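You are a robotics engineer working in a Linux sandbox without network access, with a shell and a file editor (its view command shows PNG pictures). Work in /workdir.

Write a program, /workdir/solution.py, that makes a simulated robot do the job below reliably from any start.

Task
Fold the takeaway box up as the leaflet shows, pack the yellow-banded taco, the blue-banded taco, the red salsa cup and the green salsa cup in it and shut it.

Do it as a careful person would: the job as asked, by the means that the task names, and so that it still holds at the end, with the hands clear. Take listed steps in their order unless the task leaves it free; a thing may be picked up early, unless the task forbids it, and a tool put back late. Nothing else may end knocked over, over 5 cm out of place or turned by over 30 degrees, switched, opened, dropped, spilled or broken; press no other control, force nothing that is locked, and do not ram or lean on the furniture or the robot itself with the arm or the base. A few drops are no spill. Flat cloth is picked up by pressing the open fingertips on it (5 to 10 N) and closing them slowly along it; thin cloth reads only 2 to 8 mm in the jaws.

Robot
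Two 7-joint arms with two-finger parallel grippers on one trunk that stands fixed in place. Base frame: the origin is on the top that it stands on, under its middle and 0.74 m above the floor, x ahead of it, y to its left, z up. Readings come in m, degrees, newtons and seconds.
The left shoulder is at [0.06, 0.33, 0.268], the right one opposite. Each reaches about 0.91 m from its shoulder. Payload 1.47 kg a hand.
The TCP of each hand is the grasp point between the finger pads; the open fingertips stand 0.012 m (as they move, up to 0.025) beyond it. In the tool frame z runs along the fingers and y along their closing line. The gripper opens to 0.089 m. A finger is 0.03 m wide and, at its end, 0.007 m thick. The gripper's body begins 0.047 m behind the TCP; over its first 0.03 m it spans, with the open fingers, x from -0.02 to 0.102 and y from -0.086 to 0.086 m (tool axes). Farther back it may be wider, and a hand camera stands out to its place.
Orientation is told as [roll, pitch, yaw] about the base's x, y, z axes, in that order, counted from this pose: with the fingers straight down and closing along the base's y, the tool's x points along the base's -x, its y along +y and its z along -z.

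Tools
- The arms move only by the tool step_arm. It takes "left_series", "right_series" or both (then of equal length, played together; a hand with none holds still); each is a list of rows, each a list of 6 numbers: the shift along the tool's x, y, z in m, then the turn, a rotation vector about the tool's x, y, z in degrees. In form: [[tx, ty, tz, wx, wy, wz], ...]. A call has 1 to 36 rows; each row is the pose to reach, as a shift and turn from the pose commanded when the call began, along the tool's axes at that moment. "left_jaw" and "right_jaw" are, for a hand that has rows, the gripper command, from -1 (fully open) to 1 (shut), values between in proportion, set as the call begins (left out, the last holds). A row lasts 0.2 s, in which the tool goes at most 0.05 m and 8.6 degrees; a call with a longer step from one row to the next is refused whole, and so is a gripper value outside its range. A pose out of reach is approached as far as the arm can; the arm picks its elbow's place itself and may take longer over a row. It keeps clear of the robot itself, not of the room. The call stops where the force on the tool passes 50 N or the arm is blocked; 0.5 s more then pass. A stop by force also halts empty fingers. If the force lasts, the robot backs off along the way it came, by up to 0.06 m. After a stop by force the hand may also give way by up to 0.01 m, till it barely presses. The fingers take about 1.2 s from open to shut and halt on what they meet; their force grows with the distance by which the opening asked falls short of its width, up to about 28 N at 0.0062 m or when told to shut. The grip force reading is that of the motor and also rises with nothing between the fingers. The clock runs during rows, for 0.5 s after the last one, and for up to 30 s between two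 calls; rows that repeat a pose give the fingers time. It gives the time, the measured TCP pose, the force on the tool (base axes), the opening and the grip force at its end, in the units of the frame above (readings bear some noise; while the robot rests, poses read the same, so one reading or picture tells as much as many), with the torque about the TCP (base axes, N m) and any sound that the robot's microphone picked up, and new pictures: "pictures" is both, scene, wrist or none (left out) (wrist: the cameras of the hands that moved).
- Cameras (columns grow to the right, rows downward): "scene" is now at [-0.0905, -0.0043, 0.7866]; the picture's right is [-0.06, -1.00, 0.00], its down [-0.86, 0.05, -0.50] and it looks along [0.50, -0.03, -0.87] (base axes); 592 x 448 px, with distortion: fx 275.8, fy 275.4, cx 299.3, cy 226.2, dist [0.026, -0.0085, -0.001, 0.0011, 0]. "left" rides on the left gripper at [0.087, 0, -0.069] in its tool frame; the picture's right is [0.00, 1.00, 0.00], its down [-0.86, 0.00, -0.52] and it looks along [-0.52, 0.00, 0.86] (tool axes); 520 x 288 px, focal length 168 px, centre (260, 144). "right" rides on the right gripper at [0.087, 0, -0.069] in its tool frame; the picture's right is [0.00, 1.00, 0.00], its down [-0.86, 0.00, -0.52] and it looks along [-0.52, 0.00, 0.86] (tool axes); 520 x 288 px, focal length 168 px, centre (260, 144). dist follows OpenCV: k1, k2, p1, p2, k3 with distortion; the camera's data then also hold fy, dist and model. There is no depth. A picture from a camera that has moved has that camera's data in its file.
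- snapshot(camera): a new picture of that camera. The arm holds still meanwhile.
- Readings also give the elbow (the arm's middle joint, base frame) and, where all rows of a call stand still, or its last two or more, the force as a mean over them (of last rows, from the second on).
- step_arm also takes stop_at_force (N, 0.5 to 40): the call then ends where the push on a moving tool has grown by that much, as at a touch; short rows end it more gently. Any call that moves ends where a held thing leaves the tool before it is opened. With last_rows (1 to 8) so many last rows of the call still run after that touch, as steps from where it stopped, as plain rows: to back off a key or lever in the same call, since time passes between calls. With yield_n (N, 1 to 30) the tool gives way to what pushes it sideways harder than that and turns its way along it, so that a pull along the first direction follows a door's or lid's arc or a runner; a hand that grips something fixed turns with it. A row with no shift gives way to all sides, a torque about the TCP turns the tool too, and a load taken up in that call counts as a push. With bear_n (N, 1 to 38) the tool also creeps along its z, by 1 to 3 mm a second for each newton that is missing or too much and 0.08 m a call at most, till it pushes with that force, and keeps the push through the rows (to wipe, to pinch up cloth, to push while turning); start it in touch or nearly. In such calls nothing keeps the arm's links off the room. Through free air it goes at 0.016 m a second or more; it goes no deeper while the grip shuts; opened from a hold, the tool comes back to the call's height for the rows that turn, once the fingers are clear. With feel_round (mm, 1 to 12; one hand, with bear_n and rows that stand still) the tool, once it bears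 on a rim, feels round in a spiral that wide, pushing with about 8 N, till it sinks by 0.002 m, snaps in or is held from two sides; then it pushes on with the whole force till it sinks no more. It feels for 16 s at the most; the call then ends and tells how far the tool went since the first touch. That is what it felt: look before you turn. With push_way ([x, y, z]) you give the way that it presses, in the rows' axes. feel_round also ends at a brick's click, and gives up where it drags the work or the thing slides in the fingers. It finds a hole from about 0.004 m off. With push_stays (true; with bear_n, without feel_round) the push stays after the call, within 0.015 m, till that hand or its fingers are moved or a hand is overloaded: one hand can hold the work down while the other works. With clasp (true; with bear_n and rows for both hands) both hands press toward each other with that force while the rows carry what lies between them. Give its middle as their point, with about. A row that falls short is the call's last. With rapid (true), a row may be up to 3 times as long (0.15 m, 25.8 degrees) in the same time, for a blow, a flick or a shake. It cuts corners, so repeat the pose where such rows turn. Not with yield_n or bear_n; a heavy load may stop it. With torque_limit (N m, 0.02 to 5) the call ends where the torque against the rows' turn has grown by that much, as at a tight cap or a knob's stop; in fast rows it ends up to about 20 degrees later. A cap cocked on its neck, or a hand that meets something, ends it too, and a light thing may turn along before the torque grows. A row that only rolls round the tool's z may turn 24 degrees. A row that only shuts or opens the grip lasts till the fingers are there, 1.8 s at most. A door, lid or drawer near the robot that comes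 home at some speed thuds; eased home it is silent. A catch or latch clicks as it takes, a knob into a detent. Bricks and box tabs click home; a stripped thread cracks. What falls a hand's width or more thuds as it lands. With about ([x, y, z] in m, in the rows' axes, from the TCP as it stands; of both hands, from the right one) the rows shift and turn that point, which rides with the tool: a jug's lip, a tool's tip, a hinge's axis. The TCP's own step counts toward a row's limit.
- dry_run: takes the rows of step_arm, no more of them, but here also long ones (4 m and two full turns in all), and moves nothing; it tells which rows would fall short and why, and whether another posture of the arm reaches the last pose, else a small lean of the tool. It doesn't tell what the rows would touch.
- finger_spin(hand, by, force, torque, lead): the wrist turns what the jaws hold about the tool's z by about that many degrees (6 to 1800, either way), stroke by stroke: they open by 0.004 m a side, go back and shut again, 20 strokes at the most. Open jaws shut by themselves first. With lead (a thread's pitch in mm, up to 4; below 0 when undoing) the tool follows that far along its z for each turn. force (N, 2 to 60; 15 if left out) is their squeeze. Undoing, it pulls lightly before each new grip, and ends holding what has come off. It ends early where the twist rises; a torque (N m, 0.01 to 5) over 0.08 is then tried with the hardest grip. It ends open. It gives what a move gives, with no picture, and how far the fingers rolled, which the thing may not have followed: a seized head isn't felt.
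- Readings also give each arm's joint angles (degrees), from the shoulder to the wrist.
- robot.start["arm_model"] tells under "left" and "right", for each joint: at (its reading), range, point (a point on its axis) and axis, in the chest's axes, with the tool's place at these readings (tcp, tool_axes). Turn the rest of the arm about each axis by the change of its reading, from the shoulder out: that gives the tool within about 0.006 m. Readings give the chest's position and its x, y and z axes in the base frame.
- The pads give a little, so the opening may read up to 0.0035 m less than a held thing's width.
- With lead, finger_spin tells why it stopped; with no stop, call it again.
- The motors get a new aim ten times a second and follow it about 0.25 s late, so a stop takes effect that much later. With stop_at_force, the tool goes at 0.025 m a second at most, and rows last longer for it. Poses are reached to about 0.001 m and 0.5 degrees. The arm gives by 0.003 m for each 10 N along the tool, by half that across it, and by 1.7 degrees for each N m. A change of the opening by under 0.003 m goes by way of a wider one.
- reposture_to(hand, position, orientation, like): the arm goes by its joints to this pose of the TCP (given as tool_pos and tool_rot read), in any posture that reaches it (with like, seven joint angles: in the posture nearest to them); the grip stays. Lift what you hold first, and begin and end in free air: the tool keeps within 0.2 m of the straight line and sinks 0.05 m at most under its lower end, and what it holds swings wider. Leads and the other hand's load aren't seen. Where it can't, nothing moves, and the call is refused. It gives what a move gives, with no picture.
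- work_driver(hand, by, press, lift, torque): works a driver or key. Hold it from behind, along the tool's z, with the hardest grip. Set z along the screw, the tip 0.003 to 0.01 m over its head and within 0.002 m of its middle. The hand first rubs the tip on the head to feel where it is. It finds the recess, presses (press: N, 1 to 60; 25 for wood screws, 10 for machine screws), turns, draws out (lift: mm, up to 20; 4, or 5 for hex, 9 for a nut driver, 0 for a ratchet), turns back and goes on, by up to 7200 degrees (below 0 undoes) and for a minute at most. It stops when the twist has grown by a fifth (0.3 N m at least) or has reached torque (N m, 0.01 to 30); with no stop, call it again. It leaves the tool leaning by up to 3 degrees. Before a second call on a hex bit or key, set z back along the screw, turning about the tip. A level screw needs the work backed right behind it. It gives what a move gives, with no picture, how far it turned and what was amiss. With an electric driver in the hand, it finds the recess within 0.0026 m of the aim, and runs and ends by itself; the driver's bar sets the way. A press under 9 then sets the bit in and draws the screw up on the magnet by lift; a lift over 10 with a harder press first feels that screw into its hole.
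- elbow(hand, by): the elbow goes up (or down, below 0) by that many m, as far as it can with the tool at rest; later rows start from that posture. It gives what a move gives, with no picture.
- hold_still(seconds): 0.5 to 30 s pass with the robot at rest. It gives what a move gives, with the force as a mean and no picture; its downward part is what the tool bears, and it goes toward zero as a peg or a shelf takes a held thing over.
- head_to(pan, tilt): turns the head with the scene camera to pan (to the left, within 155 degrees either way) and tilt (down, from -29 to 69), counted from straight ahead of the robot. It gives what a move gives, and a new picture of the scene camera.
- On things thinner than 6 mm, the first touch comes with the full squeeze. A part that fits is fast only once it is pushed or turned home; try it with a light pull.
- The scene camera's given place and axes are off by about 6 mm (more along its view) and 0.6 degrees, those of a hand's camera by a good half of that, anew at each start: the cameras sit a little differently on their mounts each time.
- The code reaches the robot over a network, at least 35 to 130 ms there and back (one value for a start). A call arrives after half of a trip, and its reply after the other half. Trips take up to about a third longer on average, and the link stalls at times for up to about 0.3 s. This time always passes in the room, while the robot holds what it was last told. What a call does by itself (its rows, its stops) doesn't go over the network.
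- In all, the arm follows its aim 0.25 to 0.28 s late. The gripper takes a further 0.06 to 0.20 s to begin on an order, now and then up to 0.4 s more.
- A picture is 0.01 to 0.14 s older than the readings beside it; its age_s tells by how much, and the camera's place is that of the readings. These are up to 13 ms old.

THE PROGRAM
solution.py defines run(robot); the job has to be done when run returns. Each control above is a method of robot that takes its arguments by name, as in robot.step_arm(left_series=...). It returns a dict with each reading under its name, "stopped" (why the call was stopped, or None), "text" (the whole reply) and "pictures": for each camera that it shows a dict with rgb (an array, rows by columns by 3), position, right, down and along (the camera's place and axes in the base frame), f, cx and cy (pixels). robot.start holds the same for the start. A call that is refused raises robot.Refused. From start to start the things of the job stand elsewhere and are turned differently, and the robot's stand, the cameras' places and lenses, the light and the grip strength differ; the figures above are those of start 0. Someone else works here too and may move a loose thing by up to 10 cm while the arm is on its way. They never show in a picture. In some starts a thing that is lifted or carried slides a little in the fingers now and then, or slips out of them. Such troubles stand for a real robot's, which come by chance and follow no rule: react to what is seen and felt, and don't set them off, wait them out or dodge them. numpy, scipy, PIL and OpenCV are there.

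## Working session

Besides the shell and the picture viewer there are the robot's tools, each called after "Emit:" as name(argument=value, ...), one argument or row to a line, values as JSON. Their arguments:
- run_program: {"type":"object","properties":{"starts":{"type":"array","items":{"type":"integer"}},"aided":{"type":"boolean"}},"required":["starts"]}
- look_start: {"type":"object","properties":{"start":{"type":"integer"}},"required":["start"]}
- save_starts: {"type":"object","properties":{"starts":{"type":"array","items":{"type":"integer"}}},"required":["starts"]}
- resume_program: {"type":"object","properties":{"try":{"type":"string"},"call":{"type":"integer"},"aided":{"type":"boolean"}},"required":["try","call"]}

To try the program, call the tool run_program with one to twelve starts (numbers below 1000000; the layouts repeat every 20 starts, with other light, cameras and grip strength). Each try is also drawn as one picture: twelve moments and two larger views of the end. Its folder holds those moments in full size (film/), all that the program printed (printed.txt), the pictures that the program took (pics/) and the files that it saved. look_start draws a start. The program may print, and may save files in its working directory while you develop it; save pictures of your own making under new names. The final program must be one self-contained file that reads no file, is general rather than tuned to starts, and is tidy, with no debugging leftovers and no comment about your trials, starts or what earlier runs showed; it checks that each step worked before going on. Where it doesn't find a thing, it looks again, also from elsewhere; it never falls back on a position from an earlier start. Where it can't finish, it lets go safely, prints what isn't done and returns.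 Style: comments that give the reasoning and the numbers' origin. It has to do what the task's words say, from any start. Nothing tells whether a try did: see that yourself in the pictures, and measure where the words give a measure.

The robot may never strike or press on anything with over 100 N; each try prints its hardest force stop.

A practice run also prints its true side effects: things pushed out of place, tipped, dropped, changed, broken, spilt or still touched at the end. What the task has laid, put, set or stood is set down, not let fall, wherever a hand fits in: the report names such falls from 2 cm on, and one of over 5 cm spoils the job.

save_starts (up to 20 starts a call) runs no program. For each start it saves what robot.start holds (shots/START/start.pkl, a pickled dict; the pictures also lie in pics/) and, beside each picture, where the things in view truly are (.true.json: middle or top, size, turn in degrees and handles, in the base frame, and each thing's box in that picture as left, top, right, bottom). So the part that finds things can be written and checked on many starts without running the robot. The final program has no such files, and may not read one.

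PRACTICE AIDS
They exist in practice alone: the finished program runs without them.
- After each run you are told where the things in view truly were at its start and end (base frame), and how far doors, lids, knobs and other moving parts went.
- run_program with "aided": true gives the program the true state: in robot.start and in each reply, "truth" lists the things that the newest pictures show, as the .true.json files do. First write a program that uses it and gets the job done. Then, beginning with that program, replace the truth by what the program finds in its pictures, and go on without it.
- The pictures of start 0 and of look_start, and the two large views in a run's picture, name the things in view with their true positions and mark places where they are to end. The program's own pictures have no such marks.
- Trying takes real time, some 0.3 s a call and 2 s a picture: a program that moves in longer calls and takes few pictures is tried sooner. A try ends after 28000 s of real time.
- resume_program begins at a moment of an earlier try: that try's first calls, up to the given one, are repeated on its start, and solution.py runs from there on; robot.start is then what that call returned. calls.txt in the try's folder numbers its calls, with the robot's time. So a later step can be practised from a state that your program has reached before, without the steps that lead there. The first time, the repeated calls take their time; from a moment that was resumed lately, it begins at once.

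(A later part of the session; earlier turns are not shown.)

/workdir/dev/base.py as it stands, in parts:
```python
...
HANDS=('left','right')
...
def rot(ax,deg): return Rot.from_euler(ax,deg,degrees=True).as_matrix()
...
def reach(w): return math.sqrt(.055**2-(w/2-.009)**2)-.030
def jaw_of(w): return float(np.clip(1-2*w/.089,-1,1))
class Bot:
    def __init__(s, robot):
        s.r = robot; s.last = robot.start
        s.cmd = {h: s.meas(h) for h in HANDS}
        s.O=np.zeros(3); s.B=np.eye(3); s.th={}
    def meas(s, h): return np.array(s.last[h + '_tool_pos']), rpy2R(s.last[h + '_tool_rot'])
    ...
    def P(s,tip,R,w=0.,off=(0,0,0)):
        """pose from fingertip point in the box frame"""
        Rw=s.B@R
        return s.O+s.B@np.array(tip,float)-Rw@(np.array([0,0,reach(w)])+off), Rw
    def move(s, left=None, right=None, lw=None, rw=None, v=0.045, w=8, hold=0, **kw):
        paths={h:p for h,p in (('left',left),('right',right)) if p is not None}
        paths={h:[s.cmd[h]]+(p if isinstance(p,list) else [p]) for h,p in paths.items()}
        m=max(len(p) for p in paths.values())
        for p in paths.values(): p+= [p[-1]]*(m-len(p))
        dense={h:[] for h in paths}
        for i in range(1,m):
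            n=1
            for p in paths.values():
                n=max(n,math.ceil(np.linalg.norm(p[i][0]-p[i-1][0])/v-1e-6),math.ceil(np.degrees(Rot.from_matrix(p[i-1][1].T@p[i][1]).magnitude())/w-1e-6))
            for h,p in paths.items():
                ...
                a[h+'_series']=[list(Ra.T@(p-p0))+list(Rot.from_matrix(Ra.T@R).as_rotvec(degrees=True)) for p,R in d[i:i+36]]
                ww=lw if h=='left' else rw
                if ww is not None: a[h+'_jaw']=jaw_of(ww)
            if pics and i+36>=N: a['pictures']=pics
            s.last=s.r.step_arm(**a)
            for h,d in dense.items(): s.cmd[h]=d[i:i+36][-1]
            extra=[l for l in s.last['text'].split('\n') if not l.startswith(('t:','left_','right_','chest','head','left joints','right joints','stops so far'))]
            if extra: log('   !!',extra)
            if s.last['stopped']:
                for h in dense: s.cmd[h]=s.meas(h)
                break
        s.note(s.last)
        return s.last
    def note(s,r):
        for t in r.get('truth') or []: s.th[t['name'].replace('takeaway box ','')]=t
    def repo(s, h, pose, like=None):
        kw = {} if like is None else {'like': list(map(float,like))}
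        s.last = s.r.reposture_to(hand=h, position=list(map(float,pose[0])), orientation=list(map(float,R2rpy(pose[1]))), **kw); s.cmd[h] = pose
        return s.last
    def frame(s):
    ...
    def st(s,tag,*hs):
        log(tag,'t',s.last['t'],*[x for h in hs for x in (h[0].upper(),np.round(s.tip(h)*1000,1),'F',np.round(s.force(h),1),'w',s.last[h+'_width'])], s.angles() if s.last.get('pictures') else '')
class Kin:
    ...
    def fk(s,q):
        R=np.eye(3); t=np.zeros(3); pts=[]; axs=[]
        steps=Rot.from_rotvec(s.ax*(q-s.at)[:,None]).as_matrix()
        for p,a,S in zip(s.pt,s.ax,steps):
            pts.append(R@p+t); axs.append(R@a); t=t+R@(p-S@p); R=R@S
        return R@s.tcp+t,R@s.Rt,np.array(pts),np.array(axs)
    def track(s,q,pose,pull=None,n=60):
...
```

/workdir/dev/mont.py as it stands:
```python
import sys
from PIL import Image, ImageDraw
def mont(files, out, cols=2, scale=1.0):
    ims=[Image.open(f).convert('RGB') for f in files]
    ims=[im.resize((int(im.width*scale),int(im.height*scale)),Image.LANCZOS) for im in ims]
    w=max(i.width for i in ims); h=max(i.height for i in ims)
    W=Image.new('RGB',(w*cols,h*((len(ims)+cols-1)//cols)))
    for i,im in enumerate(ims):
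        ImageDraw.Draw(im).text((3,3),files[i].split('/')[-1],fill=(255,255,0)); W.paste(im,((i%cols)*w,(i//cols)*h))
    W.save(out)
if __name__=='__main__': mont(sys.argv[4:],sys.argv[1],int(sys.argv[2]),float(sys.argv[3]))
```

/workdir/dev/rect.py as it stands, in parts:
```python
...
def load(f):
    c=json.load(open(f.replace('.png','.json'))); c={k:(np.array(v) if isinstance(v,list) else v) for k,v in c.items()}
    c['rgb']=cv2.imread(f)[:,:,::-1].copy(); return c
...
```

View /workdir/start0/pics/000_scene.png

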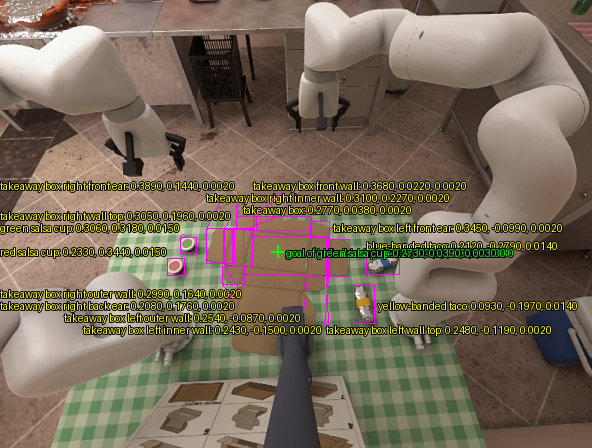

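```bash
cd /workdir; ls runs/002_start0/pics runs/014_start13 runs/014_start13/pics | head -80; sed -n '/^def turn/,$p' solution.py | tail -n +14; cat runs/014_start13/log.txt | head -60; cat shots/0/pics/000_scene.true.json | head -c 3000
```

```text
runs/002_start0/pics:
000_left.json
000_left.png
000_right.json
000_right.png
000_scene.json
000_scene.png
001_scene.json
001_scene.png
002_scene.json
002_scene.png
003_scene.json
003_scene.png
004_left.json
004_left.png
004_scene.json
004_scene.png
005_left.json
005_left.png
005_scene.json
005_scene.png
006_left.json
006_left.png
007_left.json
007_left.png
008_left.json
008_left.png
009_left.json
009_left.png
011_left.json
011_left.png
011_scene.json
011_scene.png
012_left.json
012_left.png
012_scene.json
012_scene.png
013_left.json
013_left.png
013_scene.json
013_scene.png

runs/014_start13:
calls.txt
film
film.png
log.txt
pics
printed.txt
solution.py

runs/014_start13/pics:
024_right.json
024_right.png
024_scene.json
024_scene.png
029_right.json
029_right.png
030_right.json
030_right.png
031_right.json
031_right.png
033_right.json
033_right.png
034_right.json
034_right.png
036_right.json
036_right.png
037_right.json
037_right.png
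039_right.json
039_right.png
040_right.json
040_right.png
042_right.json
042_right.png
044_right.json
044_right.png
045_right.json
045_right.png
    r=b.move(**{h:best[1]},**kw); log('turn',h,'pred',np.degrees(best[2]).round(),'got',r[h+'_joint angles'])
    return r
def run(robot):
    b = Bot(robot); log(list(robot.start.keys())); b.O=np.array([.246,.019,0]); b.B=rot('z',-4)
    R=rpy2R([0,0,180]); w=0; off=np.array([-.015,0,0]); Y=-.025
    def pt():
        p,Rm=b.meas('right'); return np.round(1000*b.B.T@(p+Rm@(np.array([0,0,reach(b.last['right_width'])])+off)-b.O),1)
    def go(*pts,t='',**k):
        b.move(right=[b.P([x,Y,z],R,w,off) for x,z in pts],rw=w,**k); log(t,np.array(pts[-1])*1000,'->',pt(),'F',np.round(b.force('right'),1),b.angles() if 'pictures' in k else '')
    def arc(a,r=.054,o=0):
        A=math.radians(a); return (.064+r*math.cos(A)+o*math.sin(A),.0015+r*math.sin(A)-o*math.cos(A))
    go((.132,.015),(.132,.006),hold=8); go((.132,.001),hold=2,v=.003)
    go((.117,.001),v=.004,hold=5)
    for a in (10,20,30,40):
        go(arc(a,.053,.004),v=.004,hold=5,pictures='wrist')
    go((.127,.01),v=.01,hold=8,pictures='wrist',t='  rel')
    for top in (45,60,90,110,125):
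        go(*[arc(a,.045,.002) for a in range(25,top+1,5)],hold=8,pictures='wrist',t=f'top {top}')
        if abs(b.th['front wall']['now'])<10: break
        go(*[arc(a,.045,.002) for a in range(top,top-60,-10) if a>20],(.125,.015),hold=8,pictures='wrist',t='  rel')
    go((.125,.015),hold=30,pictures='both',t='  later')
    r=robot.hold_still(seconds=20)
    go((.125,.015),pictures='both',t='  later')
['stopped', 'text', 't', 'left_tool_pos', 'left_tool_rot', 'left_force', 'left_mean force', 'left_ft_torque', 'left_width', 'left_grasp_force', 'left_joint angles', 'left_elbow', 'right_tool_pos', 'right_tool_rot', 'right_force', 'right_mean force', 'right_ft_torque', 'right_width', 'right_grasp_force', 'right_joint angles', 'right_elbow', "right joints allow a turn about the tool's z of", 'chest position', 'chest axes', 'head pan, tilt', 'truth', 'pictures', 'arm_model']
 [132.0, 6.0] -> [131.7, -25.2, 5.7] F [-0.4, 0.5, -1.0] 
 [132.0, 1.0] -> [132.5, -24.9, 1.1] F [0.1, 0.6, 0.5] 
 [117.0, 1.0] -> [123.0, -25.4, 2.8] F [6.8, -1.3, -0.3] 
 [116.8894, 6.7641] -> [122.0, -25.7, 7.1] F [8.3, -0.8, -1.4] FWl=10 box=[([0.247, 0.018, 0.002], 86.0, 0)]
 [115.1718, 15.8683] -> [120.2, -25.9, 15.9] F [6.6, -0.4, -1.2] FWl=17 box=[([0.247, 0.018, 0.002], 86.0, 0)]
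 [111.8993, 24.5359] -> [117.6, -26.1, 23.9] F [6.1, 0.3, -2.5] BWl=1 FWl=25 box=[([0.247, 0.018, 0.002], 86.0, 1)]
 [107.1715, 32.5036] -> [112.0, -26.2, 32.7] F [5.9, 0.9, -1.5] FWl=36 box=[([0.247, 0.018, 0.002], 86.0, 0)]
  rel [127.0, 10.0] -> [128.0, -25.7, 9.2] F [0.6, 1.0, 1.0] FWl=15 box=[([0.247, 0.018, 0.002], 86.0, 0)]
top 45 [97.234, 31.9056] -> [105.4, -25.9, 35.5] F [10.1, -3.1, 4.4] FWl=41 box=[([0.243, 0.019, 0.002], 86.0, 0)]
  rel [125.0, 15.0] -> [125.4, -26.2, 14.9] F [-0.8, -0.1, 0.1] FWl=19 box=[([0.244, 0.019, 0.002], 86.0, 0)]
top 60 [88.2321, 39.4711] -> [94.1, -24.9, 42.7] F [7.1, -1.1, 2.7] FWl=54 box=[([0.241, 0.019, 0.002], 85.0, 0)]
  rel [125.0, 15.0] -> [125.6, -25.5, 14.3] F [-0.6, 0.1, 0.9] FWl=26 box=[([0.241, 0.019, 0.002], 85.0, 0)]
top 90 [66.0, 46.5] -> [68.6, -25.7, 47.4] F [2.3, -0.0, 0.6] FWl=82 box=[([0.241, 0.019, 0.002], 85.0, 0)]
  rel [125.0, 15.0] -> [124.9, -26.6, 13.2] F [-0.1, -0.1, -0.3] FWl=42 box=[([0.241, 0.019, 0.002], 85.0, 0)]
top 110 [50.4885, 44.4702] -> [53.3, -24.6, 46.1] F [4.1, 0.8, 1.5] FWl=99 box=[([0.241, 0.019, 0.002], 85.0, 0)]
  rel [125.0, 15.0] -> [125.1, -26.3, 15.2] F [0.3, 0.8, 0.0] FWl=52 box=[([0.241, 0.019, 0.002], 85.0, 0)]
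top 125 [39.8274, 39.509] -> [43.1, -24.1, 40.7] F [1.8, -1.5, 3.9] FWl=114 box=[([0.241, 0.019, 0.002], 85.0, 0)]
  rel [125.0, 15.0] -> [125.8, -25.6, 14.5] F [0.4, 0.0, 0.5] FWl=62 box=[([0.242, 0.019, 0.002], 85.0, 0)]
  later [125.0, 15.0] -> [125.8, -25.6, 14.5] F [0.5, 0.3, 0.3] FWl=62 box=[([0.242, 0.019, 0.002], 85.0, 0)]
  later [125.0, 15.0] -> [125.8, -25.6, 14.5] F [0.4, -0.5, -0.5] FWl=62 box=[([0.242, 0.019, 0.002], 85.0, 0)]
{"time_s": 0.0, "things": [{"name": "takeaway box", "centre": [0.277, 0.038, 0.002], "size": [0.196, 0.128, 0.003], "yaw": 80.0, "tilt": 0, "foot_top_z": [0.0, 0.003], "box": [243, 230, 311, 274]}, {"name": "yellow-banded taco", "centre": [0.093, -0.197, 0.014], "size": [0.104, 0.039, 0.028], "yaw": 5.0, "tilt": 0, "foot_top_z": [0.0, 0.028], "box": [353, 285, 374, 323]}, {"name": "takeaway box inside", "top": [0.273, 0.039, 0.003], "size": [0.152, 0.101], "yaw": 80.0}, {"name": "blue-banded taco", "centre": [0.212, -0.279, 0.014], "size": [0.104, 0.039, 0.028], "yaw": 111.0, "tilt": 0, "foot_top_z": [0.0, 0.028], "box": [366, 252, 399, 274]}, {"name": "red salsa cup", "centre": [0.233, 0.344, 0.015], "size": [0.046, 0.044, 0.03], "yaw": 48.0, "tilt": 0, "foot_top_z": [0.0, 0.03], "box": [167, 258, 184, 275]}, {"name": "green salsa cup", "centre": [0.306, 0.318, 0.015], "size": [0.046, 0.044, 0.03], "yaw": -81.0, "tilt": 0, "foot_top_z": [0.0, 0.03], "box": [180, 237, 196, 253]}, {"name": "takeaway box right inner wall", "centre": [0.31, 0.227, 0.002], "handles": [[0.314, 0.247, 0.002]], "moves": "turns", "axis": [0.98, -0.18, 0.0], "pivot": [0.305, 0.199, 0.002], "now": 0.0, "shut_open": [90.0, 0.0], "box": [206, 228, 232, 263]}, {"name": "takeaway box right wall top", "centre": [0.305, 0.196, 0.002], "moves": "turns", "axis": [0.98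, -0.18, 0.0], "pivot": [0.304, 0.192, 0.002], "now": 0.0, "shut_open": [90.0, 0.0], "box": [223, 229, 234, 263]}, {"name": "takeaway box left front ear", "centre": [0.345, -0.099, 0.002], "handles": [[0.337, -0.122, 0.002]], "moves": "turns", "axis": [-0.98, 0.18, 0.0], "pivot": [0.352, -0.072, 0.002], "now": -0.0, "shut_open": [90.0, 0.0], "box": [310, 221, 329, 237]}, {"name": "takeaway box front wall", "centre": [0.368, 0.022, 0.002], "moves": "turns", "axis": [-0.18, -0.98, 0.0], "pivot": [0.34, 0.027, 0.002], "now": 0.0, "shut_open": [90.0, 0.0], "box": [253, 216, 311, 236]}, {"name": "takeaway box right front ear", "centre": [0.389, 0.144, 0.002], "handles": [[0.389, 0.168, 0.002]], "moves": "turns", "axis": [0.98, -0.18, 0.0], "pivot": [0.386, 0.115, 0.002], "now": -0.0, "shut_open": [90.0, 0.0], "box": [236, 216, 256, 229]}, {"name": "takeaway box right outer wall", "centre": [0.299, 0.164, 0.002], "moves": "turns", "axis": [0.98, -0.18, 0.0], "pivot": [0.294, 0.135, 0.002], "now": 0.0, "shut_open": [90.0, 0.0], "box": [224, 228, 252, 266]}, {"name": "takeaway box right back ear", "centre": [0.208, 0.176, 0.002], "handles": [[0.216, 0.199, 0.002]], "moves": "turns", "axis": [0.98, -0.18, 0.0], "pivot": [0.201, 0.148, 0.002], "now": 0.0, "shut_open": [90.0, 0.0], "box": [222, 266, 244, 284]}, {"name": "takeaway box left outer wall", "centre": [0.254, -0.087, 0.002], "moves": "turns", "axis": [-0.98, 0.18, 0.0], "pivot": [0.259, -0.058, 0.002], "now": 0.0, "shut_open": [90.0, 0.0], "box": [307, 236, 329, 276]}, {"name": "takeaway box left wall top", "centre": [0.248, -0.119, 0.002], "moves": "turns", "axis": [-
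```

```bash
cd /workdir; python dev/mont.py /tmp/m.png 2 1.4 runs/002_start0/pics/00[4-9]_left.png; ls pics | head -30
```

```text
(no output)
```

View /tmp/m.png

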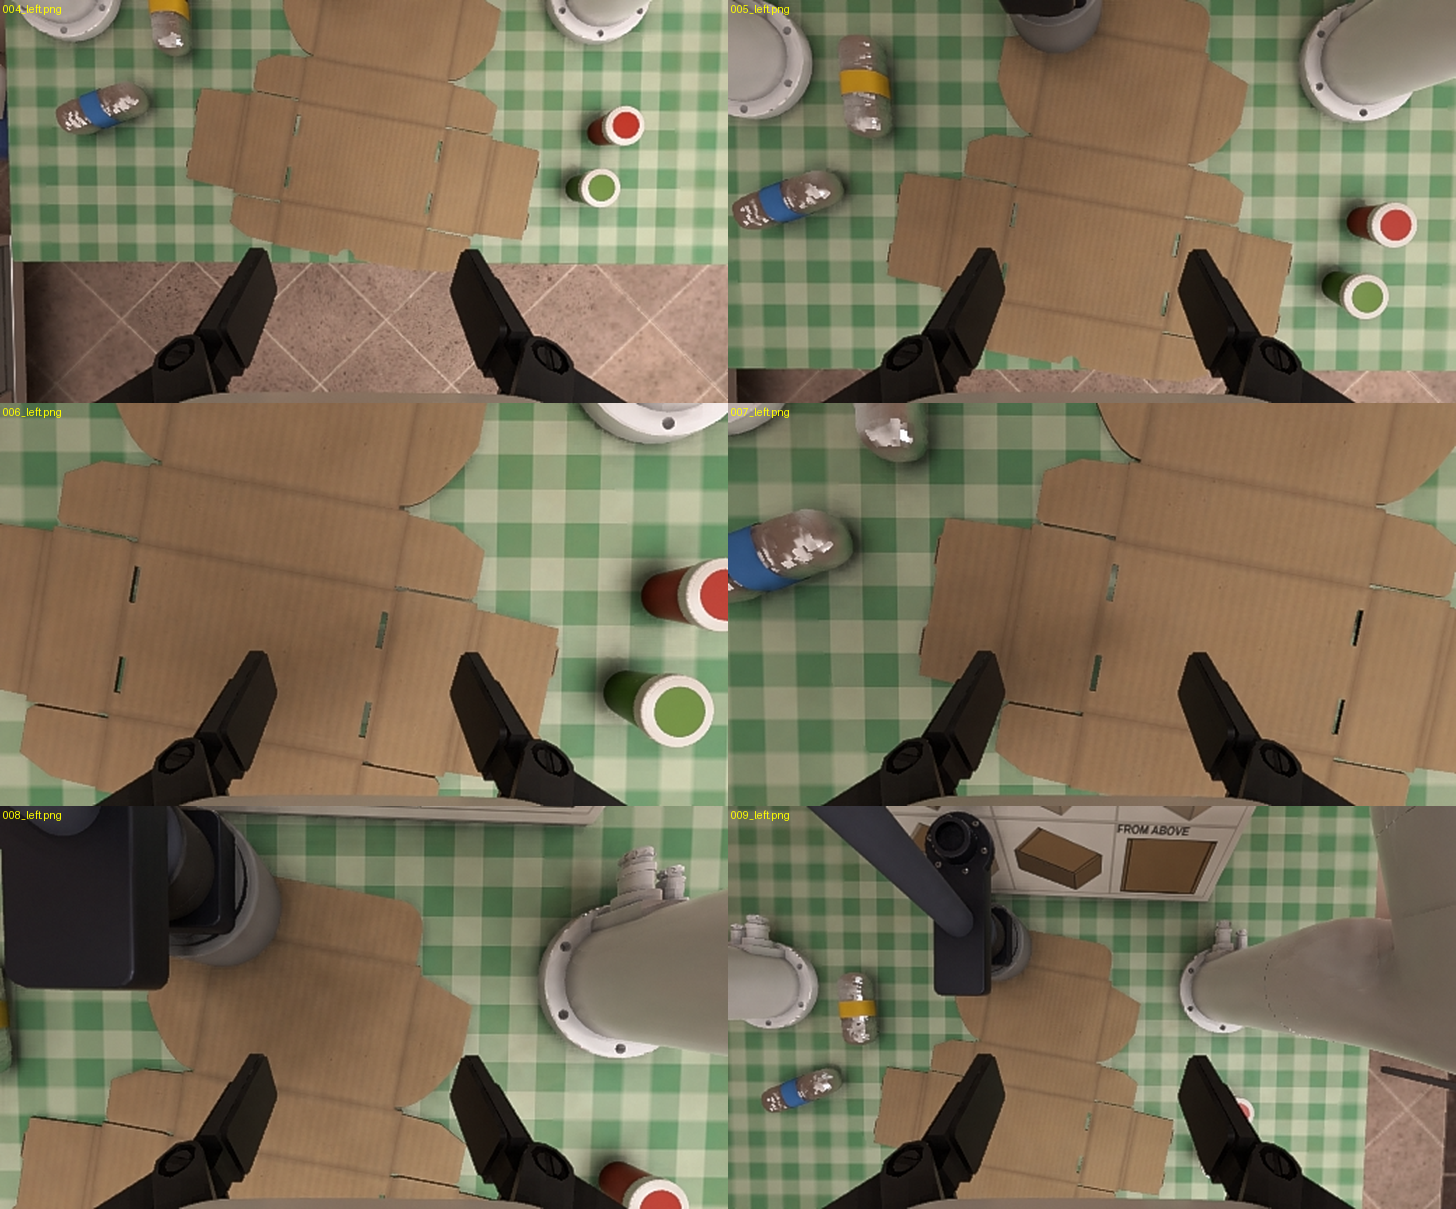

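```bash
cd /workdir; python - <<'E'
import pickle,numpy as np,json,glob
s=pickle.load(open('shots/13/start.pkl','rb'))
print(s.keys())
for h in ('left','right'):
    m=s['arm_model'][h]
    for k,v in m.items(): print(h,k,np.round(v,3).tolist() if not isinstance(v,str) else v)
print(s['text'][:1500])
for i in range(20):
    th={}
    for f in glob.glob(f'shots/{i}/pics/*.true.json'):
        for t in json.load(open(f))['things']: th[t['name']]=t
    print(i,*[f"{n[:3]}:{th[n]['centre'][0]:.3f},{th[n]['centre'][1]:.3f},{th[n]['yaw']:.0f}" if n in th else n[:3]+':?' for n in ('takeaway box','yellow-banded taco','blue-banded taco','red salsa cup','green salsa cup')])
E
```

```text
dict_keys(['stopped', 'text', 't', 'left_tool_pos', 'left_tool_rot', 'left_force', 'left_ft_torque', 'left_width', 'left_grasp_force', 'left_joint angles', 'left_elbow', 'right_tool_pos', 'right_tool_rot', 'right_force', 'right_ft_torque', 'right_width', 'right_grasp_force', 'right_joint angles', 'right_elbow', 'chest position', 'chest axes', 'head pan, tilt', 'pictures', 'arm_model'])
left at [80.86, -44.68, -47.08, 127.73, -31.14, 86.72, -134.54]
left range [[-175.0, 175.0], [-116.0, 118.0], [-175.0, 175.0], [-3.0, 181.0], [-175.0, 175.0], [-95.0, 178.0], [-175.0, 175.0]]
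left point [[0.06, 0.33, 0.0], [0.06, 0.33, 0.0], [0.027, 0.533, 0.208], [0.069, 0.514, 0.234], [0.34, 0.296, 0.28], [0.34, 0.296, 0.28], [0.394, 0.242, 0.184]]
left axis [[0.0, 0.0, -1.0], [0.987, 0.159, 0.0], [0.112, -0.694, -0.711], [0.59, 0.622, -0.515], [-0.701, 0.711, 0.056], [0.712, 0.702, 0.002], [-0.002, -0.0, 1.0]]Traceback (most recent call last):
  File "<stdin>", line 6, in <module>
    return _wrapfunc(a, 'round', decimals=decimals, out=out)
    return _wrapit(obj, method, *args, **kwds)
    result = getattr(arr, method)(*args, **kwds)
numpy._core._exceptions._UFuncOutputCastingError: Cannot cast ufunc 'multiply' output from dtype('float64') to dtype('bool') with casting rule 'same_kind'
```

```bash
cd /workdir; python - <<'E'
import pickle,numpy as np,json,glob
s=pickle.load(open('shots/13/start.pkl','rb'))
print({k:v for k,v in s['arm_model']['left'].items() if k not in('at','range','point','axis')})
for i in range(20):
    th={}
    for f in glob.glob(f'shots/{i}/pics/*.true.json'):
        for t in json.load(open(f))['things']: th[t['name']]=t
    s=pickle.load(open(f'shots/{i}/start.pkl','rb'))
    print(i,*[f"{n[:3]}:{th[n]['centre'][0]:.3f},{th[n]['centre'][1]:.3f},{th[n]['yaw']:.0f}" if n in th else n[:3]+':?' for n in ('takeaway box','yellow-banded taco','blue-banded taco','red salsa cup','green salsa cup')], np.round(s['left_tool_pos'],2),np.round(s['right_tool_pos'],2))
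print(np.round([pickle.load(open(f'shots/{i}/start.pkl','rb'))['left_joint angles'] for i in range(0,20,2)]))
print(np.round([pickle.load(open(f'shots/{i}/start.pkl','rb'))['right_joint angles'] for i in range(0,20,2)]))
E
```

```text
{'slides': [False, False, False, False, False, False, False], 'tcp': [0.3942, 0.2423, 0.0337], 'tool_axes': [[-1.0, -0.0009, -0.0017], [-0.0009, 1.0, 0.0005], [0.0017, 0.0005, -1.0]]}
0 tak:0.277,0.038,80 yel:0.093,-0.197,5 blu:0.212,-0.279,111 red:0.233,0.344,48 gre:0.306,0.318,-81 [0.39 0.3  0.29] [ 0.54 -0.09  0.26]
1 tak:0.256,0.061,109 yel:0.146,-0.191,112 blu:0.301,-0.331,68 red:? gre:0.336,0.418,117 [0.38 0.27 0.29] [ 0.39 -0.05  0.33]
2 tak:0.255,-0.086,79 yel:0.343,-0.319,-39 blu:0.219,-0.377,-79 red:0.098,0.193,-146 gre:0.190,0.233,37 [0.39 0.04 0.29] [ 0.45 -0.32  0.26]
3 tak:0.226,0.087,87 yel:0.222,-0.231,-47 blu:0.277,-0.345,19 red:0.364,0.384,-133 gre:? [0.5  0.33 0.27] [ 0.38 -0.07  0.31]
4 tak:0.273,0.063,92 yel:0.268,-0.254,-49 blu:0.151,-0.193,-50 red:0.314,0.408,-126 gre:? [0.45 0.46 0.31] [ 0.46 -0.05  0.25]
5 tak:0.250,0.051,86 yel:0.077,-0.144,110 blu:0.208,-0.247,-72 red:0.276,0.365,160 gre:0.314,0.476,38 [0.41 0.34 0.29] [ 0.46 -0.04  0.25]
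6 tak:0.182,-0.067,120 yel:0.230,-0.381,-167 blu:0.112,-0.494,-22 red:0.284,0.193,54 gre:0.200,0.218,139 [ 0.46 -0.03  0.29] [ 0.09 -0.73  0.34]
7 tak:0.276,0.055,64 yel:0.079,-0.192,58 blu:0.269,-0.307,-139 red:0.346,0.324,79 gre:0.202,0.375,-73 [0.36 0.29 0.34] [ 0.44 -0.13  0.28]
8 tak:0.259,0.098,115 yel:0.043,-0.164,147 blu:0.303,-0.311,-159 red:0.329,0.368,52 gre:? [0.46 0.45 0.27] [ 0.46 -0.06  0.24]
9 tak:0.252,0.030,53 yel:0.269,-0.341,116 blu:0.076,-0.187,151 red:0.239,0.415,137 gre:0.327,0.348,154 [0.37 0.27 0.32] [ 0.45 -0.11  0.27]
10 tak:0.244,0.046,65 yel:0.276,-0.335,-30 blu:0.053,-0.225,156 red:0.191,0.285,161 gre:0.244,0.399,-3 [0.46 0.24 0.24] [ 0.46 -0.08  0.28]
11 tak:0.169,-0.104,73 yel:0.245,-0.364,169 blu:0.057,-0.479,-73 red:0.130,0.202,-150 gre:0.203,0.212,7 [ 0.49 -0.03  0.27] [ 0.07 -0.73  0.31]
12 tak:0.235,0.066,106 yel:0.319,-0.336,-53 blu:0.158,-0.267,101 red:0.341,0.288,-14 gre:0.270,0.352,97 [0.42 0.2  0.31] [ 0.44 -0.15  0.26]
13 tak:0.248,0.020,87 yel:0.280,-0.264,170 blu:0.095,-0.182,42 red:0.234,0.329,-84 gre:0.302,0.304,-5 [0.39 0.24 0.3 ] [ 0.45 -0.1   0.28]
14 tak:0.243,0.103,77 yel:0.276,-0.258,-8 blu:0.108,-0.184,-12 red:0.276,0.387,95 gre:0.381,0.282,-160 [0.4  0.28 0.26] [ 0.39 -0.04  0.29]
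15 tak:0.200,-0.049,82 yel:0.205,-0.375,-159 blu:0.168,-0.497,57 red:0.025,0.221,-139 gre:0.247,0.258,175 [ 0.54 -0.    0.24] [ 0.1  -0.73  0.3 ]
16 tak:0.250,0.114,85 yel:0.079,-0.167,-168 blu:0.235,-0.320,-82 red:0.338,0.374,-73 gre:? [0.47 0.45 0.3 ] [ 0.46 -0.01  0.26]
17 tak:0.251,0.046,106 yel:0.274,-0.207,-153 blu:0.325,-0.338,-36 red:0.304,0.354,84 gre:0.215,0.402,51 [0.49 0.29 0.24] [ 0.45 -0.13  0.28]
18 tak:0.251,0.105,89 yel:0.309,-0.213,-87 blu:0.225,-0.248,106 red:0.261,0.390,-143 gre:0.165,0.451,-120 [0.11 0.73 0.34] [0.46 0.02 0.26]
19 tak:0.209,-0.059,123 yel:0.221,-0.340,117 blu:0.318,-0.328,-92 red:0.244,0.240,18 gre:0.213,0.369,-107 [0.38 0.09 0.29] [ 0.45 -0.32  0.27]
[[  56.  -40.  -38.  132.  -24.   82. -151.]
 [  40.   -8.    1.  115.    0.   73. -139.]
 [ -51.  -17.   28.  118.    8.   77.  155.]
 [  31.   13.   12.   91.   -3.   76. -136.]
 [ -43.  -13.   24.  123.    6.   69.  158.]
 [  76.  -22.  -57.  126.  -20.   68. -151.]
 [  38.  -20.  -15.  122.   -5.   77. -155.]
 [  66.  -40.  -46.  134.  -28.   78. -146.]
 [ -84.  -22.   58.  116.   19.   77.  148.]
 [ -80.  -15.   -2.  115.   -1.   80.   98.]]
[[ -12.   16.   44.   97.  -12.   72. -146.]
 [  72.  -35.  -58.  126.  -30.   76. -153.]
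 [  29.    3.    7.  109.   -0.   68. -144.]
 [ -83.  -15.   -2.  114.   -1.   81.   94.]
 [  28.    2.    6.  114.   -0.   64. -146.]
 [  28.   -2.    4.  112.    0.   71. -148.]
 [  83.  -19.  -52.  124.  -16.   69. -141.]
 [  38.   -7.    3.  114.    0.   73. -139.]
 [  26.    8.   13.  102.   -2.   70. -140.]
 [  32.   11.   10.   99.   -2.   70. -138.]]
```

```bash
cd /workdir; cat > dev/mock.py <<'E'
"""kinematic stand-in: python dev/mock.py start [program]; reports joint ranges and clearances per call"""
import sys,pickle,json,glob,math,copy,os,numpy as np
from scipy.spatial.transform import Rotation as Rot
from scipy.spatial import cKDTree
os.makedirs('/tmp/mock',exist_ok=True)
start=int(sys.argv[1]); src=open(sys.argv[2] if len(sys.argv)>2 else 'solution.py').read()
S=pickle.load(open(f'shots/{start}/start.pkl','rb')); th={}
for f in glob.glob(f'shots/{start}/pics/*.true.json'):
    for t in json.load(open(f))['things']: th[t['name']]=t
basesrc=open('dev/base.py').read()
os.chdir('/tmp/mock'); B={}; exec(basesrc,B); G={'MOCK':True}; exec(src,G)
Kin,rpy2R,R2rpy,reach=B['Kin'],B['rpy2R'],B['R2rpy'],B['reach']
def boxpts(x,y,z,d=.008):
    g=np.stack(np.meshgrid(*[np.linspace(a,b,max(2,int(abs(b-a)/d)+1)) for a,b in (x,y,z)],indexing='ij'),-1)
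    m=np.ones(g.shape[:3],bool); m[1:-1,1:-1,1:-1]=False; return g[m]
def cloud(w):
    r=reach(w); P=[]
    for s in (1,-1):
        P.append(boxpts((-.015,.015),(s*w/2,s*(w/2+.006)),(r-.04,r)))
        P.append(boxpts((-.017,.017),(s*w/2,s*(w/2+.042)),(r-.075,r-.045)))
    P.append(boxpts((-.038,.038),(-.05,.05),(-.16,-.062)))
    P.append(boxpts((.038,.102),(-.022,.022),(-.11,-.055)))
    P.append(boxpts((-.042,.042),(-.042,.042),(-.29,-.16),.014))
    return np.vstack(P)
def seg(P,a,b):
    t=np.clip((P-a)@(b-a)/((b-a)@(b-a)),0,1); return np.linalg.norm(P-a-t[:,None]*(b-a),axis=1)
class R:
    class Refused(Exception): pass
    def __init__(s):
        s.start=dict(S,truth=list(th.values())); s.k={h:Kin(S,h) for h in ('left','right')}
        s.q={h:np.radians(S[h+'_joint angles']) for h in s.k}; s.w={h:S[h+'_width'] for h in s.k}
        s.c={h:(np.array(S[h+'_tool_pos']),rpy2R(S[h+'_tool_rot'])) for h in s.k}; s.t=0; s.n=0
    def clear(s):
        C={h:s.c[h][0]+cloud(s.w[h])@s.c[h][1].T for h in s.k}; pts={h:s.k[h].fk(s.q[h])[2] for h in s.k}
        hh=cKDTree(C['left']).query(C['right'])[0].min(); o={'hh':hh}
        fa={h:np.vstack([np.linspace(pts[h][3],pts[h][5],12),np.linspace(pts[h][5],pts[h][6],4)]) for h in s.k}
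        o['arms']=min(cKDTree(fa['left']).query(fa['right'])[0].min()-.11,*[cKDTree(fa[a]).query(C[b])[0].min()-.055 for a,b in (('left','right'),('right','left'))])
        A=np.vstack(list(C.values()))
        o['post']=min(seg(A,np.zeros(3),np.array([-.02,0,.8])).min()-.04,np.linalg.norm(np.maximum(np.abs(A-[.035,0,.05])-[.035,.023,.05],0),axis=1).min())
        o['base']=min(seg(A,np.array([.06,y,0]),np.array([.06,y,.3])).min()-.07 for y in (.33,-.33))
        m=A[:,0]<.405; o['table']=A[m,2].min() if m.any() else 1
        o['jl']=min(np.degrees(np.minimum(s.q[h]-s.k[h].lo,s.k[h].hi-s.q[h])).min() for h in s.k)/1000
        return o
    def rep(s,tag,worst,hs):
        s.n+=1; lim={'hh':.02,'arms':.02,'post':.015,'base':.02,'table':-.006,'jl':.008,'err':None}
        bad={k:round(v*1000) for k,v in worst.items() if (v>.002 if k=='err' else v<lim[k])}
        if bad or '-v' in sys.argv: print(s.n,f't={s.t:.0f}',tag,'BAD' if bad else '',bad or '',*[(h[0],np.round(s.c[h][0],3).tolist(),np.degrees(s.q[h]).round().astype(int).tolist()) for h in hs])
        r={'stopped':None,'text':'','t':s.t,'pictures':{},'truth':[]}
        for h in s.k:
            r.update({h+'_tool_pos':s.c[h][0].tolist(),h+'_tool_rot':R2rpy(s.c[h][1]).tolist(),h+'_force':[0,0,0],h+'_mean force':[0,0,0],h+'_ft_torque':[0,0,0],h+'_width':s.w[h],h+'_grasp_force':0,h+'_joint angles':np.degrees(s.q[h]).tolist()})
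        return r
    def step_arm(s,**a):
        hs=[h for h in s.k if h+'_series' in a]; c0=dict(s.c); worst={}; n=len(a[hs[0]+'_series']); assert n<=36
        for h in hs:
            if h+'_jaw' in a: s.w[h]=(1-a[h+'_jaw'])/2*.089
        for i in range(n):
            e=0
            for h in hs:
                r=np.array(a[h+'_series'][i]); p,Rm=c0[h]; new=(p+Rm@r[:3],Rm@Rot.from_rotvec(r[3:],degrees=True).as_matrix())
                assert np.linalg.norm(new[0]-s.c[h][0])<=.0501
                s.c[h]=new; s.q[h]=s.k[h].track(s.q[h],s.c[h]); e=max(e,np.linalg.norm(s.k[h].fk(s.q[h])[0]-new[0]))
            if i%2==0 or i==n-1:
                for k,v in s.clear().items(): worst[k]=min(worst.get(k,9),v)
            worst['err']=max(worst.get('err',0),e)
        s.t+=.2*n+.6
        return s.rep(sys._getframe(2).f_code.co_name+':'+str(sys._getframe(2).f_lineno),worst,hs)
    def reposture_to(s,hand,position,orientation,like=None):
        s.c[hand]=(np.array(position),rpy2R(orientation)); s.q[hand]=s.k[hand].track(np.radians(like) if like else s.q[hand],s.c[hand],pull=np.radians(like) if like else None); s.t+=3
        return s.rep('repo',s.clear(),[hand])
    def hold_still(s,seconds): s.t+=seconds; return s.rep('still',{},[])
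    def snapshot(s,camera): return {'pictures':{},'truth':[]}
r=R(); G['run'](r); print('calls',r.n,'time',round(r.t))
E
python - <<'E'
import re
s=open('/workdir/dev/base.py').read()
s=s.replace('''def jaw_of''','''def Rl(yaw,lx=0,ly=0): return Rot.from_rotvec([-ly,lx,0],degrees=True).as_matrix()@rpy2R([0,0,yaw])
def cs(a): return np.array([math.cos(math.radians(a)),math.sin(math.radians(a))])
MOCK=globals().get('MOCK',False)
def jaw_of''')
s=s.replace("s.O=np.zeros(3); s.B=np.eye(3); s.th={}","s.O=np.zeros(3); s.B=np.eye(3); s.th={}; s.unsure={h:True for h in HANDS}; s.note(robot.start)")
s=s.replace("        paths={h:[s.cmd[h]]","""        for h in paths:
            if s.unsure[h]:
                F=np.array(s.last[h+'_force']); p,R=s.meas(h); free=np.linalg.norm(F)<2
                if not free: f=R.T@F; p=p-R@(f*[.0004,.0004,.0003])
                s.cmd[h]=(p,R); s.unsure[h]=not free
        paths={h:[s.cmd[h]]""")
s=s.replace("""            if s.last['stopped']:
                for h in dense: s.cmd[h]=s.meas(h)
                break""","""            cut=s.last['stopped'] or 'out of reach' in s.last['text']
            if cut or 'bear_n' in kw or 'yield_n' in kw:
                for h in dense: s.cmd[h]=s.meas(h); s.unsure[h]=True
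            if cut: break""")
s=s.replace("s.cmd[h] = pose\n","s.cmd[h] = pose; s.unsure[h]=False\n")
open('/workdir/dev/base.py','w').write(s)
E
sed -n 18,75p dev/base.py
```

```text
def cs(a): return np.array([math.cos(math.radians(a)),math.sin(math.radians(a))])
MOCK=globals().get('MOCK',False)
def jaw_of(w): return float(np.clip(1-2*w/.089,-1,1))
class Bot:
    def __init__(s, robot):
        s.r = robot; s.last = robot.start
        s.cmd = {h: s.meas(h) for h in HANDS}
        s.O=np.zeros(3); s.B=np.eye(3); s.th={}; s.unsure={h:True for h in HANDS}; s.note(robot.start)
    def meas(s, h): return np.array(s.last[h + '_tool_pos']), rpy2R(s.last[h + '_tool_rot'])
    def force(s,h): return s.B.T@np.array(s.last[h+'_force'])
    def tip(s,h):
        p,R=s.meas(h); return s.B.T@(p+R[:,2]*reach(s.last[h+'_width'])-s.O)
    def P(s,tip,R,w=0.,off=(0,0,0)):
        """pose from fingertip point in the box frame"""
        Rw=s.B@R
        return s.O+s.B@np.array(tip,float)-Rw@(np.array([0,0,reach(w)])+off), Rw
    def move(s, left=None, right=None, lw=None, rw=None, v=0.045, w=8, hold=0, **kw):
        paths={h:p for h,p in (('left',left),('right',right)) if p is not None}
        for h in paths:
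            if s.unsure[h]:
                F=np.array(s.last[h+'_force']); p,R=s.meas(h); free=np.linalg.norm(F)<2
                if not free: f=R.T@F; p=p-R@(f*[.0004,.0004,.0003])
                s.cmd[h]=(p,R); s.unsure[h]=not free
        paths={h:[s.cmd[h]]+(p if isinstance(p,list) else [p]) for h,p in paths.items()}
        m=max(len(p) for p in paths.values())
        for p in paths.values(): p+= [p[-1]]*(m-len(p))
        dense={h:[] for h in paths}
        for i in range(1,m):
            n=1
            for p in paths.values():
                n=max(n,math.ceil(np.linalg.norm(p[i][0]-p[i-1][0])/v-1e-6),math.ceil(np.degrees(Rot.from_matrix(p[i-1][1].T@p[i][1]).magnitude())/w-1e-6))
            for h,p in paths.items():
                rv=Rot.from_matrix(p[i-1][1].T@p[i][1]).as_rotvec()
                dense[h]+=[(p[i-1][0]+(p[i][0]-p[i-1][0])*k/n,p[i-1][1]@Rot.from_rotvec(rv*k/n).as_matrix()) for k in range(1,n+1)]
        for d in dense.values(): d+=[d[-1]]*hold
        N=len(next(iter(dense.values()))); pics=kw.pop('pictures',None)
        for i in range(0,N,36):
            a=dict(kw)
            for h,d in dense.items():
                p0,Ra=s.cmd[h]
                a[h+'_series']=[list(Ra.T@(p-p0))+list(Rot.from_matrix(Ra.T@R).as_rotvec(degrees=True)) for p,R in d[i:i+36]]
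                ww=lw if h=='left' else rw
                if ww is not None: a[h+'_jaw']=jaw_of(ww)
            if pics and i+36>=N: a['pictures']=pics
            s.last=s.r.step_arm(**a)
            for h,d in dense.items(): s.cmd[h]=d[i:i+36][-1]
            extra=[l for l in s.last['text'].split('\n') if not l.startswith(('t:','left_','right_','chest','head','left joints','right joints','stops so far'))]
            if extra: log('   !!',extra)
            cut=s.last['stopped'] or 'out of reach' in s.last['text']
            if cut or 'bear_n' in kw or 'yield_n' in kw:
                for h in dense: s.cmd[h]=s.meas(h); s.unsure[h]=True
            if cut: break
        s.note(s.last)
        return s.last
    def note(s,r):
        for t in r.get('truth') or []: s.th[t['name'].replace('takeaway box ','')]=t
    def repo(s, h, pose, like=None):
        kw = {} if like is None else {'like': list(map(float,like))}
```

```bash
cd /workdir; cat > /tmp/lay.py <<'E'
import json,glob,numpy as np,cv2,math
E=[.402,.391,.403,.403,.402,.398,.356,.396,.394,.411,.411,.355,.377,.404,.394,.374,.402,.406,.400,.407]
half=np.array([(121,0),(121,95),(118,128),(104,152),(67,152),(64,156),(61,163),(58,219),(-58,219),(-61,163),(-64,156),(-67,152),(-104,152),(-118,128),(-122,95),(-126,87),(-136,108),(-160,126),(-185,135),(-221,135),(-239,87),(-246,84),(-285,84),(-297,70),(-297,0)])/1000
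poly=np.vstack([half,half[::-1]*[1,-1]])
def T(P,x,y,a):
    c,s=math.cos(math.radians(a)),math.sin(math.radians(a)); return P@np.array([[c,s],[-s,c]])+[x,y]
ims=[]
for i in range(20):
    th={}
    for f in glob.glob(f'shots/{i}/pics/*.true.json'):
        for t in json.load(open(f))['things']: th[t['name']]=t
    im=np.full((210,390,3),255,np.uint8); px=lambda P:np.round(np.c_[195-P[:,1]*350,175-P[:,0]*350]).astype(np.int32)
    b=th['takeaway box']; cv2.fillPoly(im,[px(T(poly,*b['centre'][:2],b['yaw']-90))],(150,190,220))
    pts=[]
    for n,col in (('yellow-banded taco',(0,200,220)),('blue-banded taco',(220,80,0)),('red salsa cup',(0,0,220)),('green salsa cup',(0,160,0))):
        if n in th:
            t=th[n]; a=np.linspace(0,6.28,20); P=np.c_[np.cos(a),np.sin(a)]*t['size'][1]/2; P[:,0]+=np.sign(P[:,0])*(t['size'][0]-t['size'][1])/2
            P=T(P,*t['centre'][:2],t['yaw']); pts.append(P); cv2.fillPoly(im,[px(P)],col)
    pts=np.vstack(pts); ok=[]
    for y in np.arange(-.2,.2,.005):
        Q=T(poly,E[i]-.04,y,0).astype(np.float32)
        if max(cv2.pointPolygonTest(Q,tuple(map(float,p)),True) for p in pts)<-.015: ok.append(y)
    y=float(np.clip(0,min(ok),max(ok))); print(i,round(min(ok),3),round(max(ok),3),E[i])
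    cv2.polylines(im,[px(T(poly,E[i]-.04,y,0))],True,(0,0,0))
    cv2.line(im,*map(tuple,px(np.array([[E[i],-.6],[E[i],.6]]))),(90,90,90))
    for c,r in (((0,0),.04),((.06,.33),.065),((.06,-.33),.065)): cv2.circle(im,tuple(px(np.array([c]))[0]),int(r*350),(60,60,60))
    cv2.putText(im,str(i),(5,20),0,.6,(0,0,0)); ims.append(im)
cv2.imwrite('/tmp/m.png',np.vstack([np.hstack(ims[i:i+4]) for i in range(0,20,4)]))
E
python /tmp/lay.py | tr '\n' ';'
```

```text
0 -0.025 0.06 0.402;1 0.01 0.16 0.391;2 -0.045 0.06 0.403;3 -0.04 0.125 0.403;4 0.0 0.15 0.402;5 0.005 0.115 0.398;6 -0.12 -0.065 0.356;7 -0.03 0.065 0.396;8 -0.045 0.11 0.394;9 -0.085 0.09 0.411;10 -0.1 0.11 0.411;11 -0.115 0.02 0.355;12 -0.055 0.03 0.377;13 0.0 0.045 0.404;14 -0.01 0.025 0.394;15 -0.175 0.015 0.374;16 -0.005 0.115 0.402;17 0.065 0.095 0.406;18 0.075 0.195 0.4;19 -0.04 0.055 0.407;
```

View /tmp/m.png

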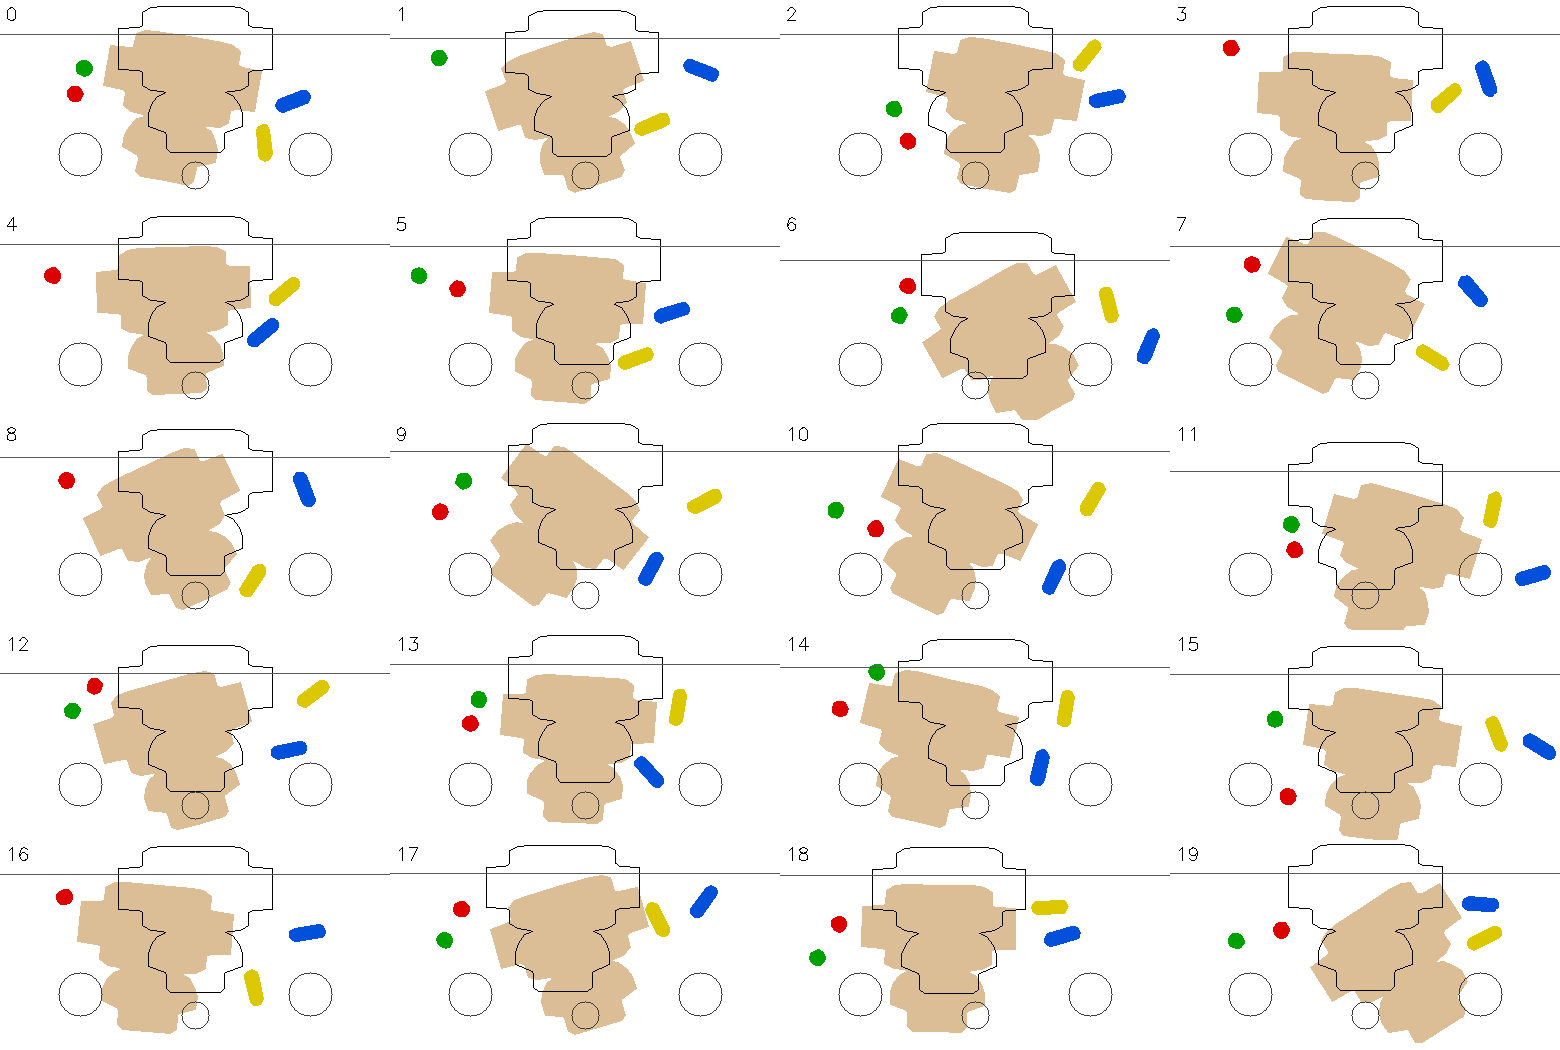

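```bash
cd /workdir; cat > dev/e1.py <<'E'
LIKE={'left':[-35,-5,0,105,0,70,10],'right':[35,-5,0,105,0,70,40]}
def run(robot):
    b=Bot(robot); edge=.411; xc=edge-.04; yc=0
    b.repo('right',b.P([.38,-.25,.22],Rl(180)),like=LIKE['right'])
    b.frame()
    b.repo('left',b.P([0,0,.15],Rl(180),.089),like=LIKE['left'])
    w=.07; H=lambda z,x=0,y=0: b.P([x,y,z],Rl(180),w)
    b.move(left=[H(.02),H(.004)],lw=w,hold=2); b.st('above','left')
    b.move(left=H(-.001),v=.003,hold=3); b.st('press','left')
    O0=b.O.copy(); a0=math.degrees(math.atan2(b.B[1,0],b.B[0,0])); path=[]
    for f in np.linspace(0,1,11)[1:]:
        b.O=O0+(np.array([xc,yc,0])-O0)*f; b.B=rot('z',a0*(1-f)); path.append(H(-.001))
    b.move(left=path[:5],v=.008,hold=1,pictures='scene'); b.st('half','left')
    b.move(left=path[5:],v=.008,hold=3,pictures='scene'); b.st('slid','left')
    b.move(left=H(.15),hold=2,pictures='both'); b.st('up','left')
E
cat dev/base.py dev/e1.py > solution.py; python dev/mock.py 9 solution.py -v
```

```text
1 t=3 repo   ('r', [0.38, -0.25, 0.244], [28, -29, -12, 141, -6, 68, 20])
2 t=6 repo   ('l', [0.252, 0.03, 0.162], [16, -22, 40, 145, 18, 53, 6])
3 t=8 run:140   ('l', [0.252, 0.03, 0.022], [8, 7, 47, 152, -14, 23, 30])
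4 t=9 run:141   ('l', [0.252, 0.03, 0.017], [9, 9, 46, 152, -17, 23, 32])
5 t=12 run:145   ('l', [0.312, 0.015, 0.017], [12, 16, 36, 142, -21, 26, 48])
6 t=15 run:146   ('l', [0.371, 0.0, 0.017], [16, 22, 30, 132, -21, 31, 62])
7 t=17 run:147   ('l', [0.371, 0.0, 0.168], [7, 1, 39, 126, -1, 53, 47])
calls 7 time 17
```

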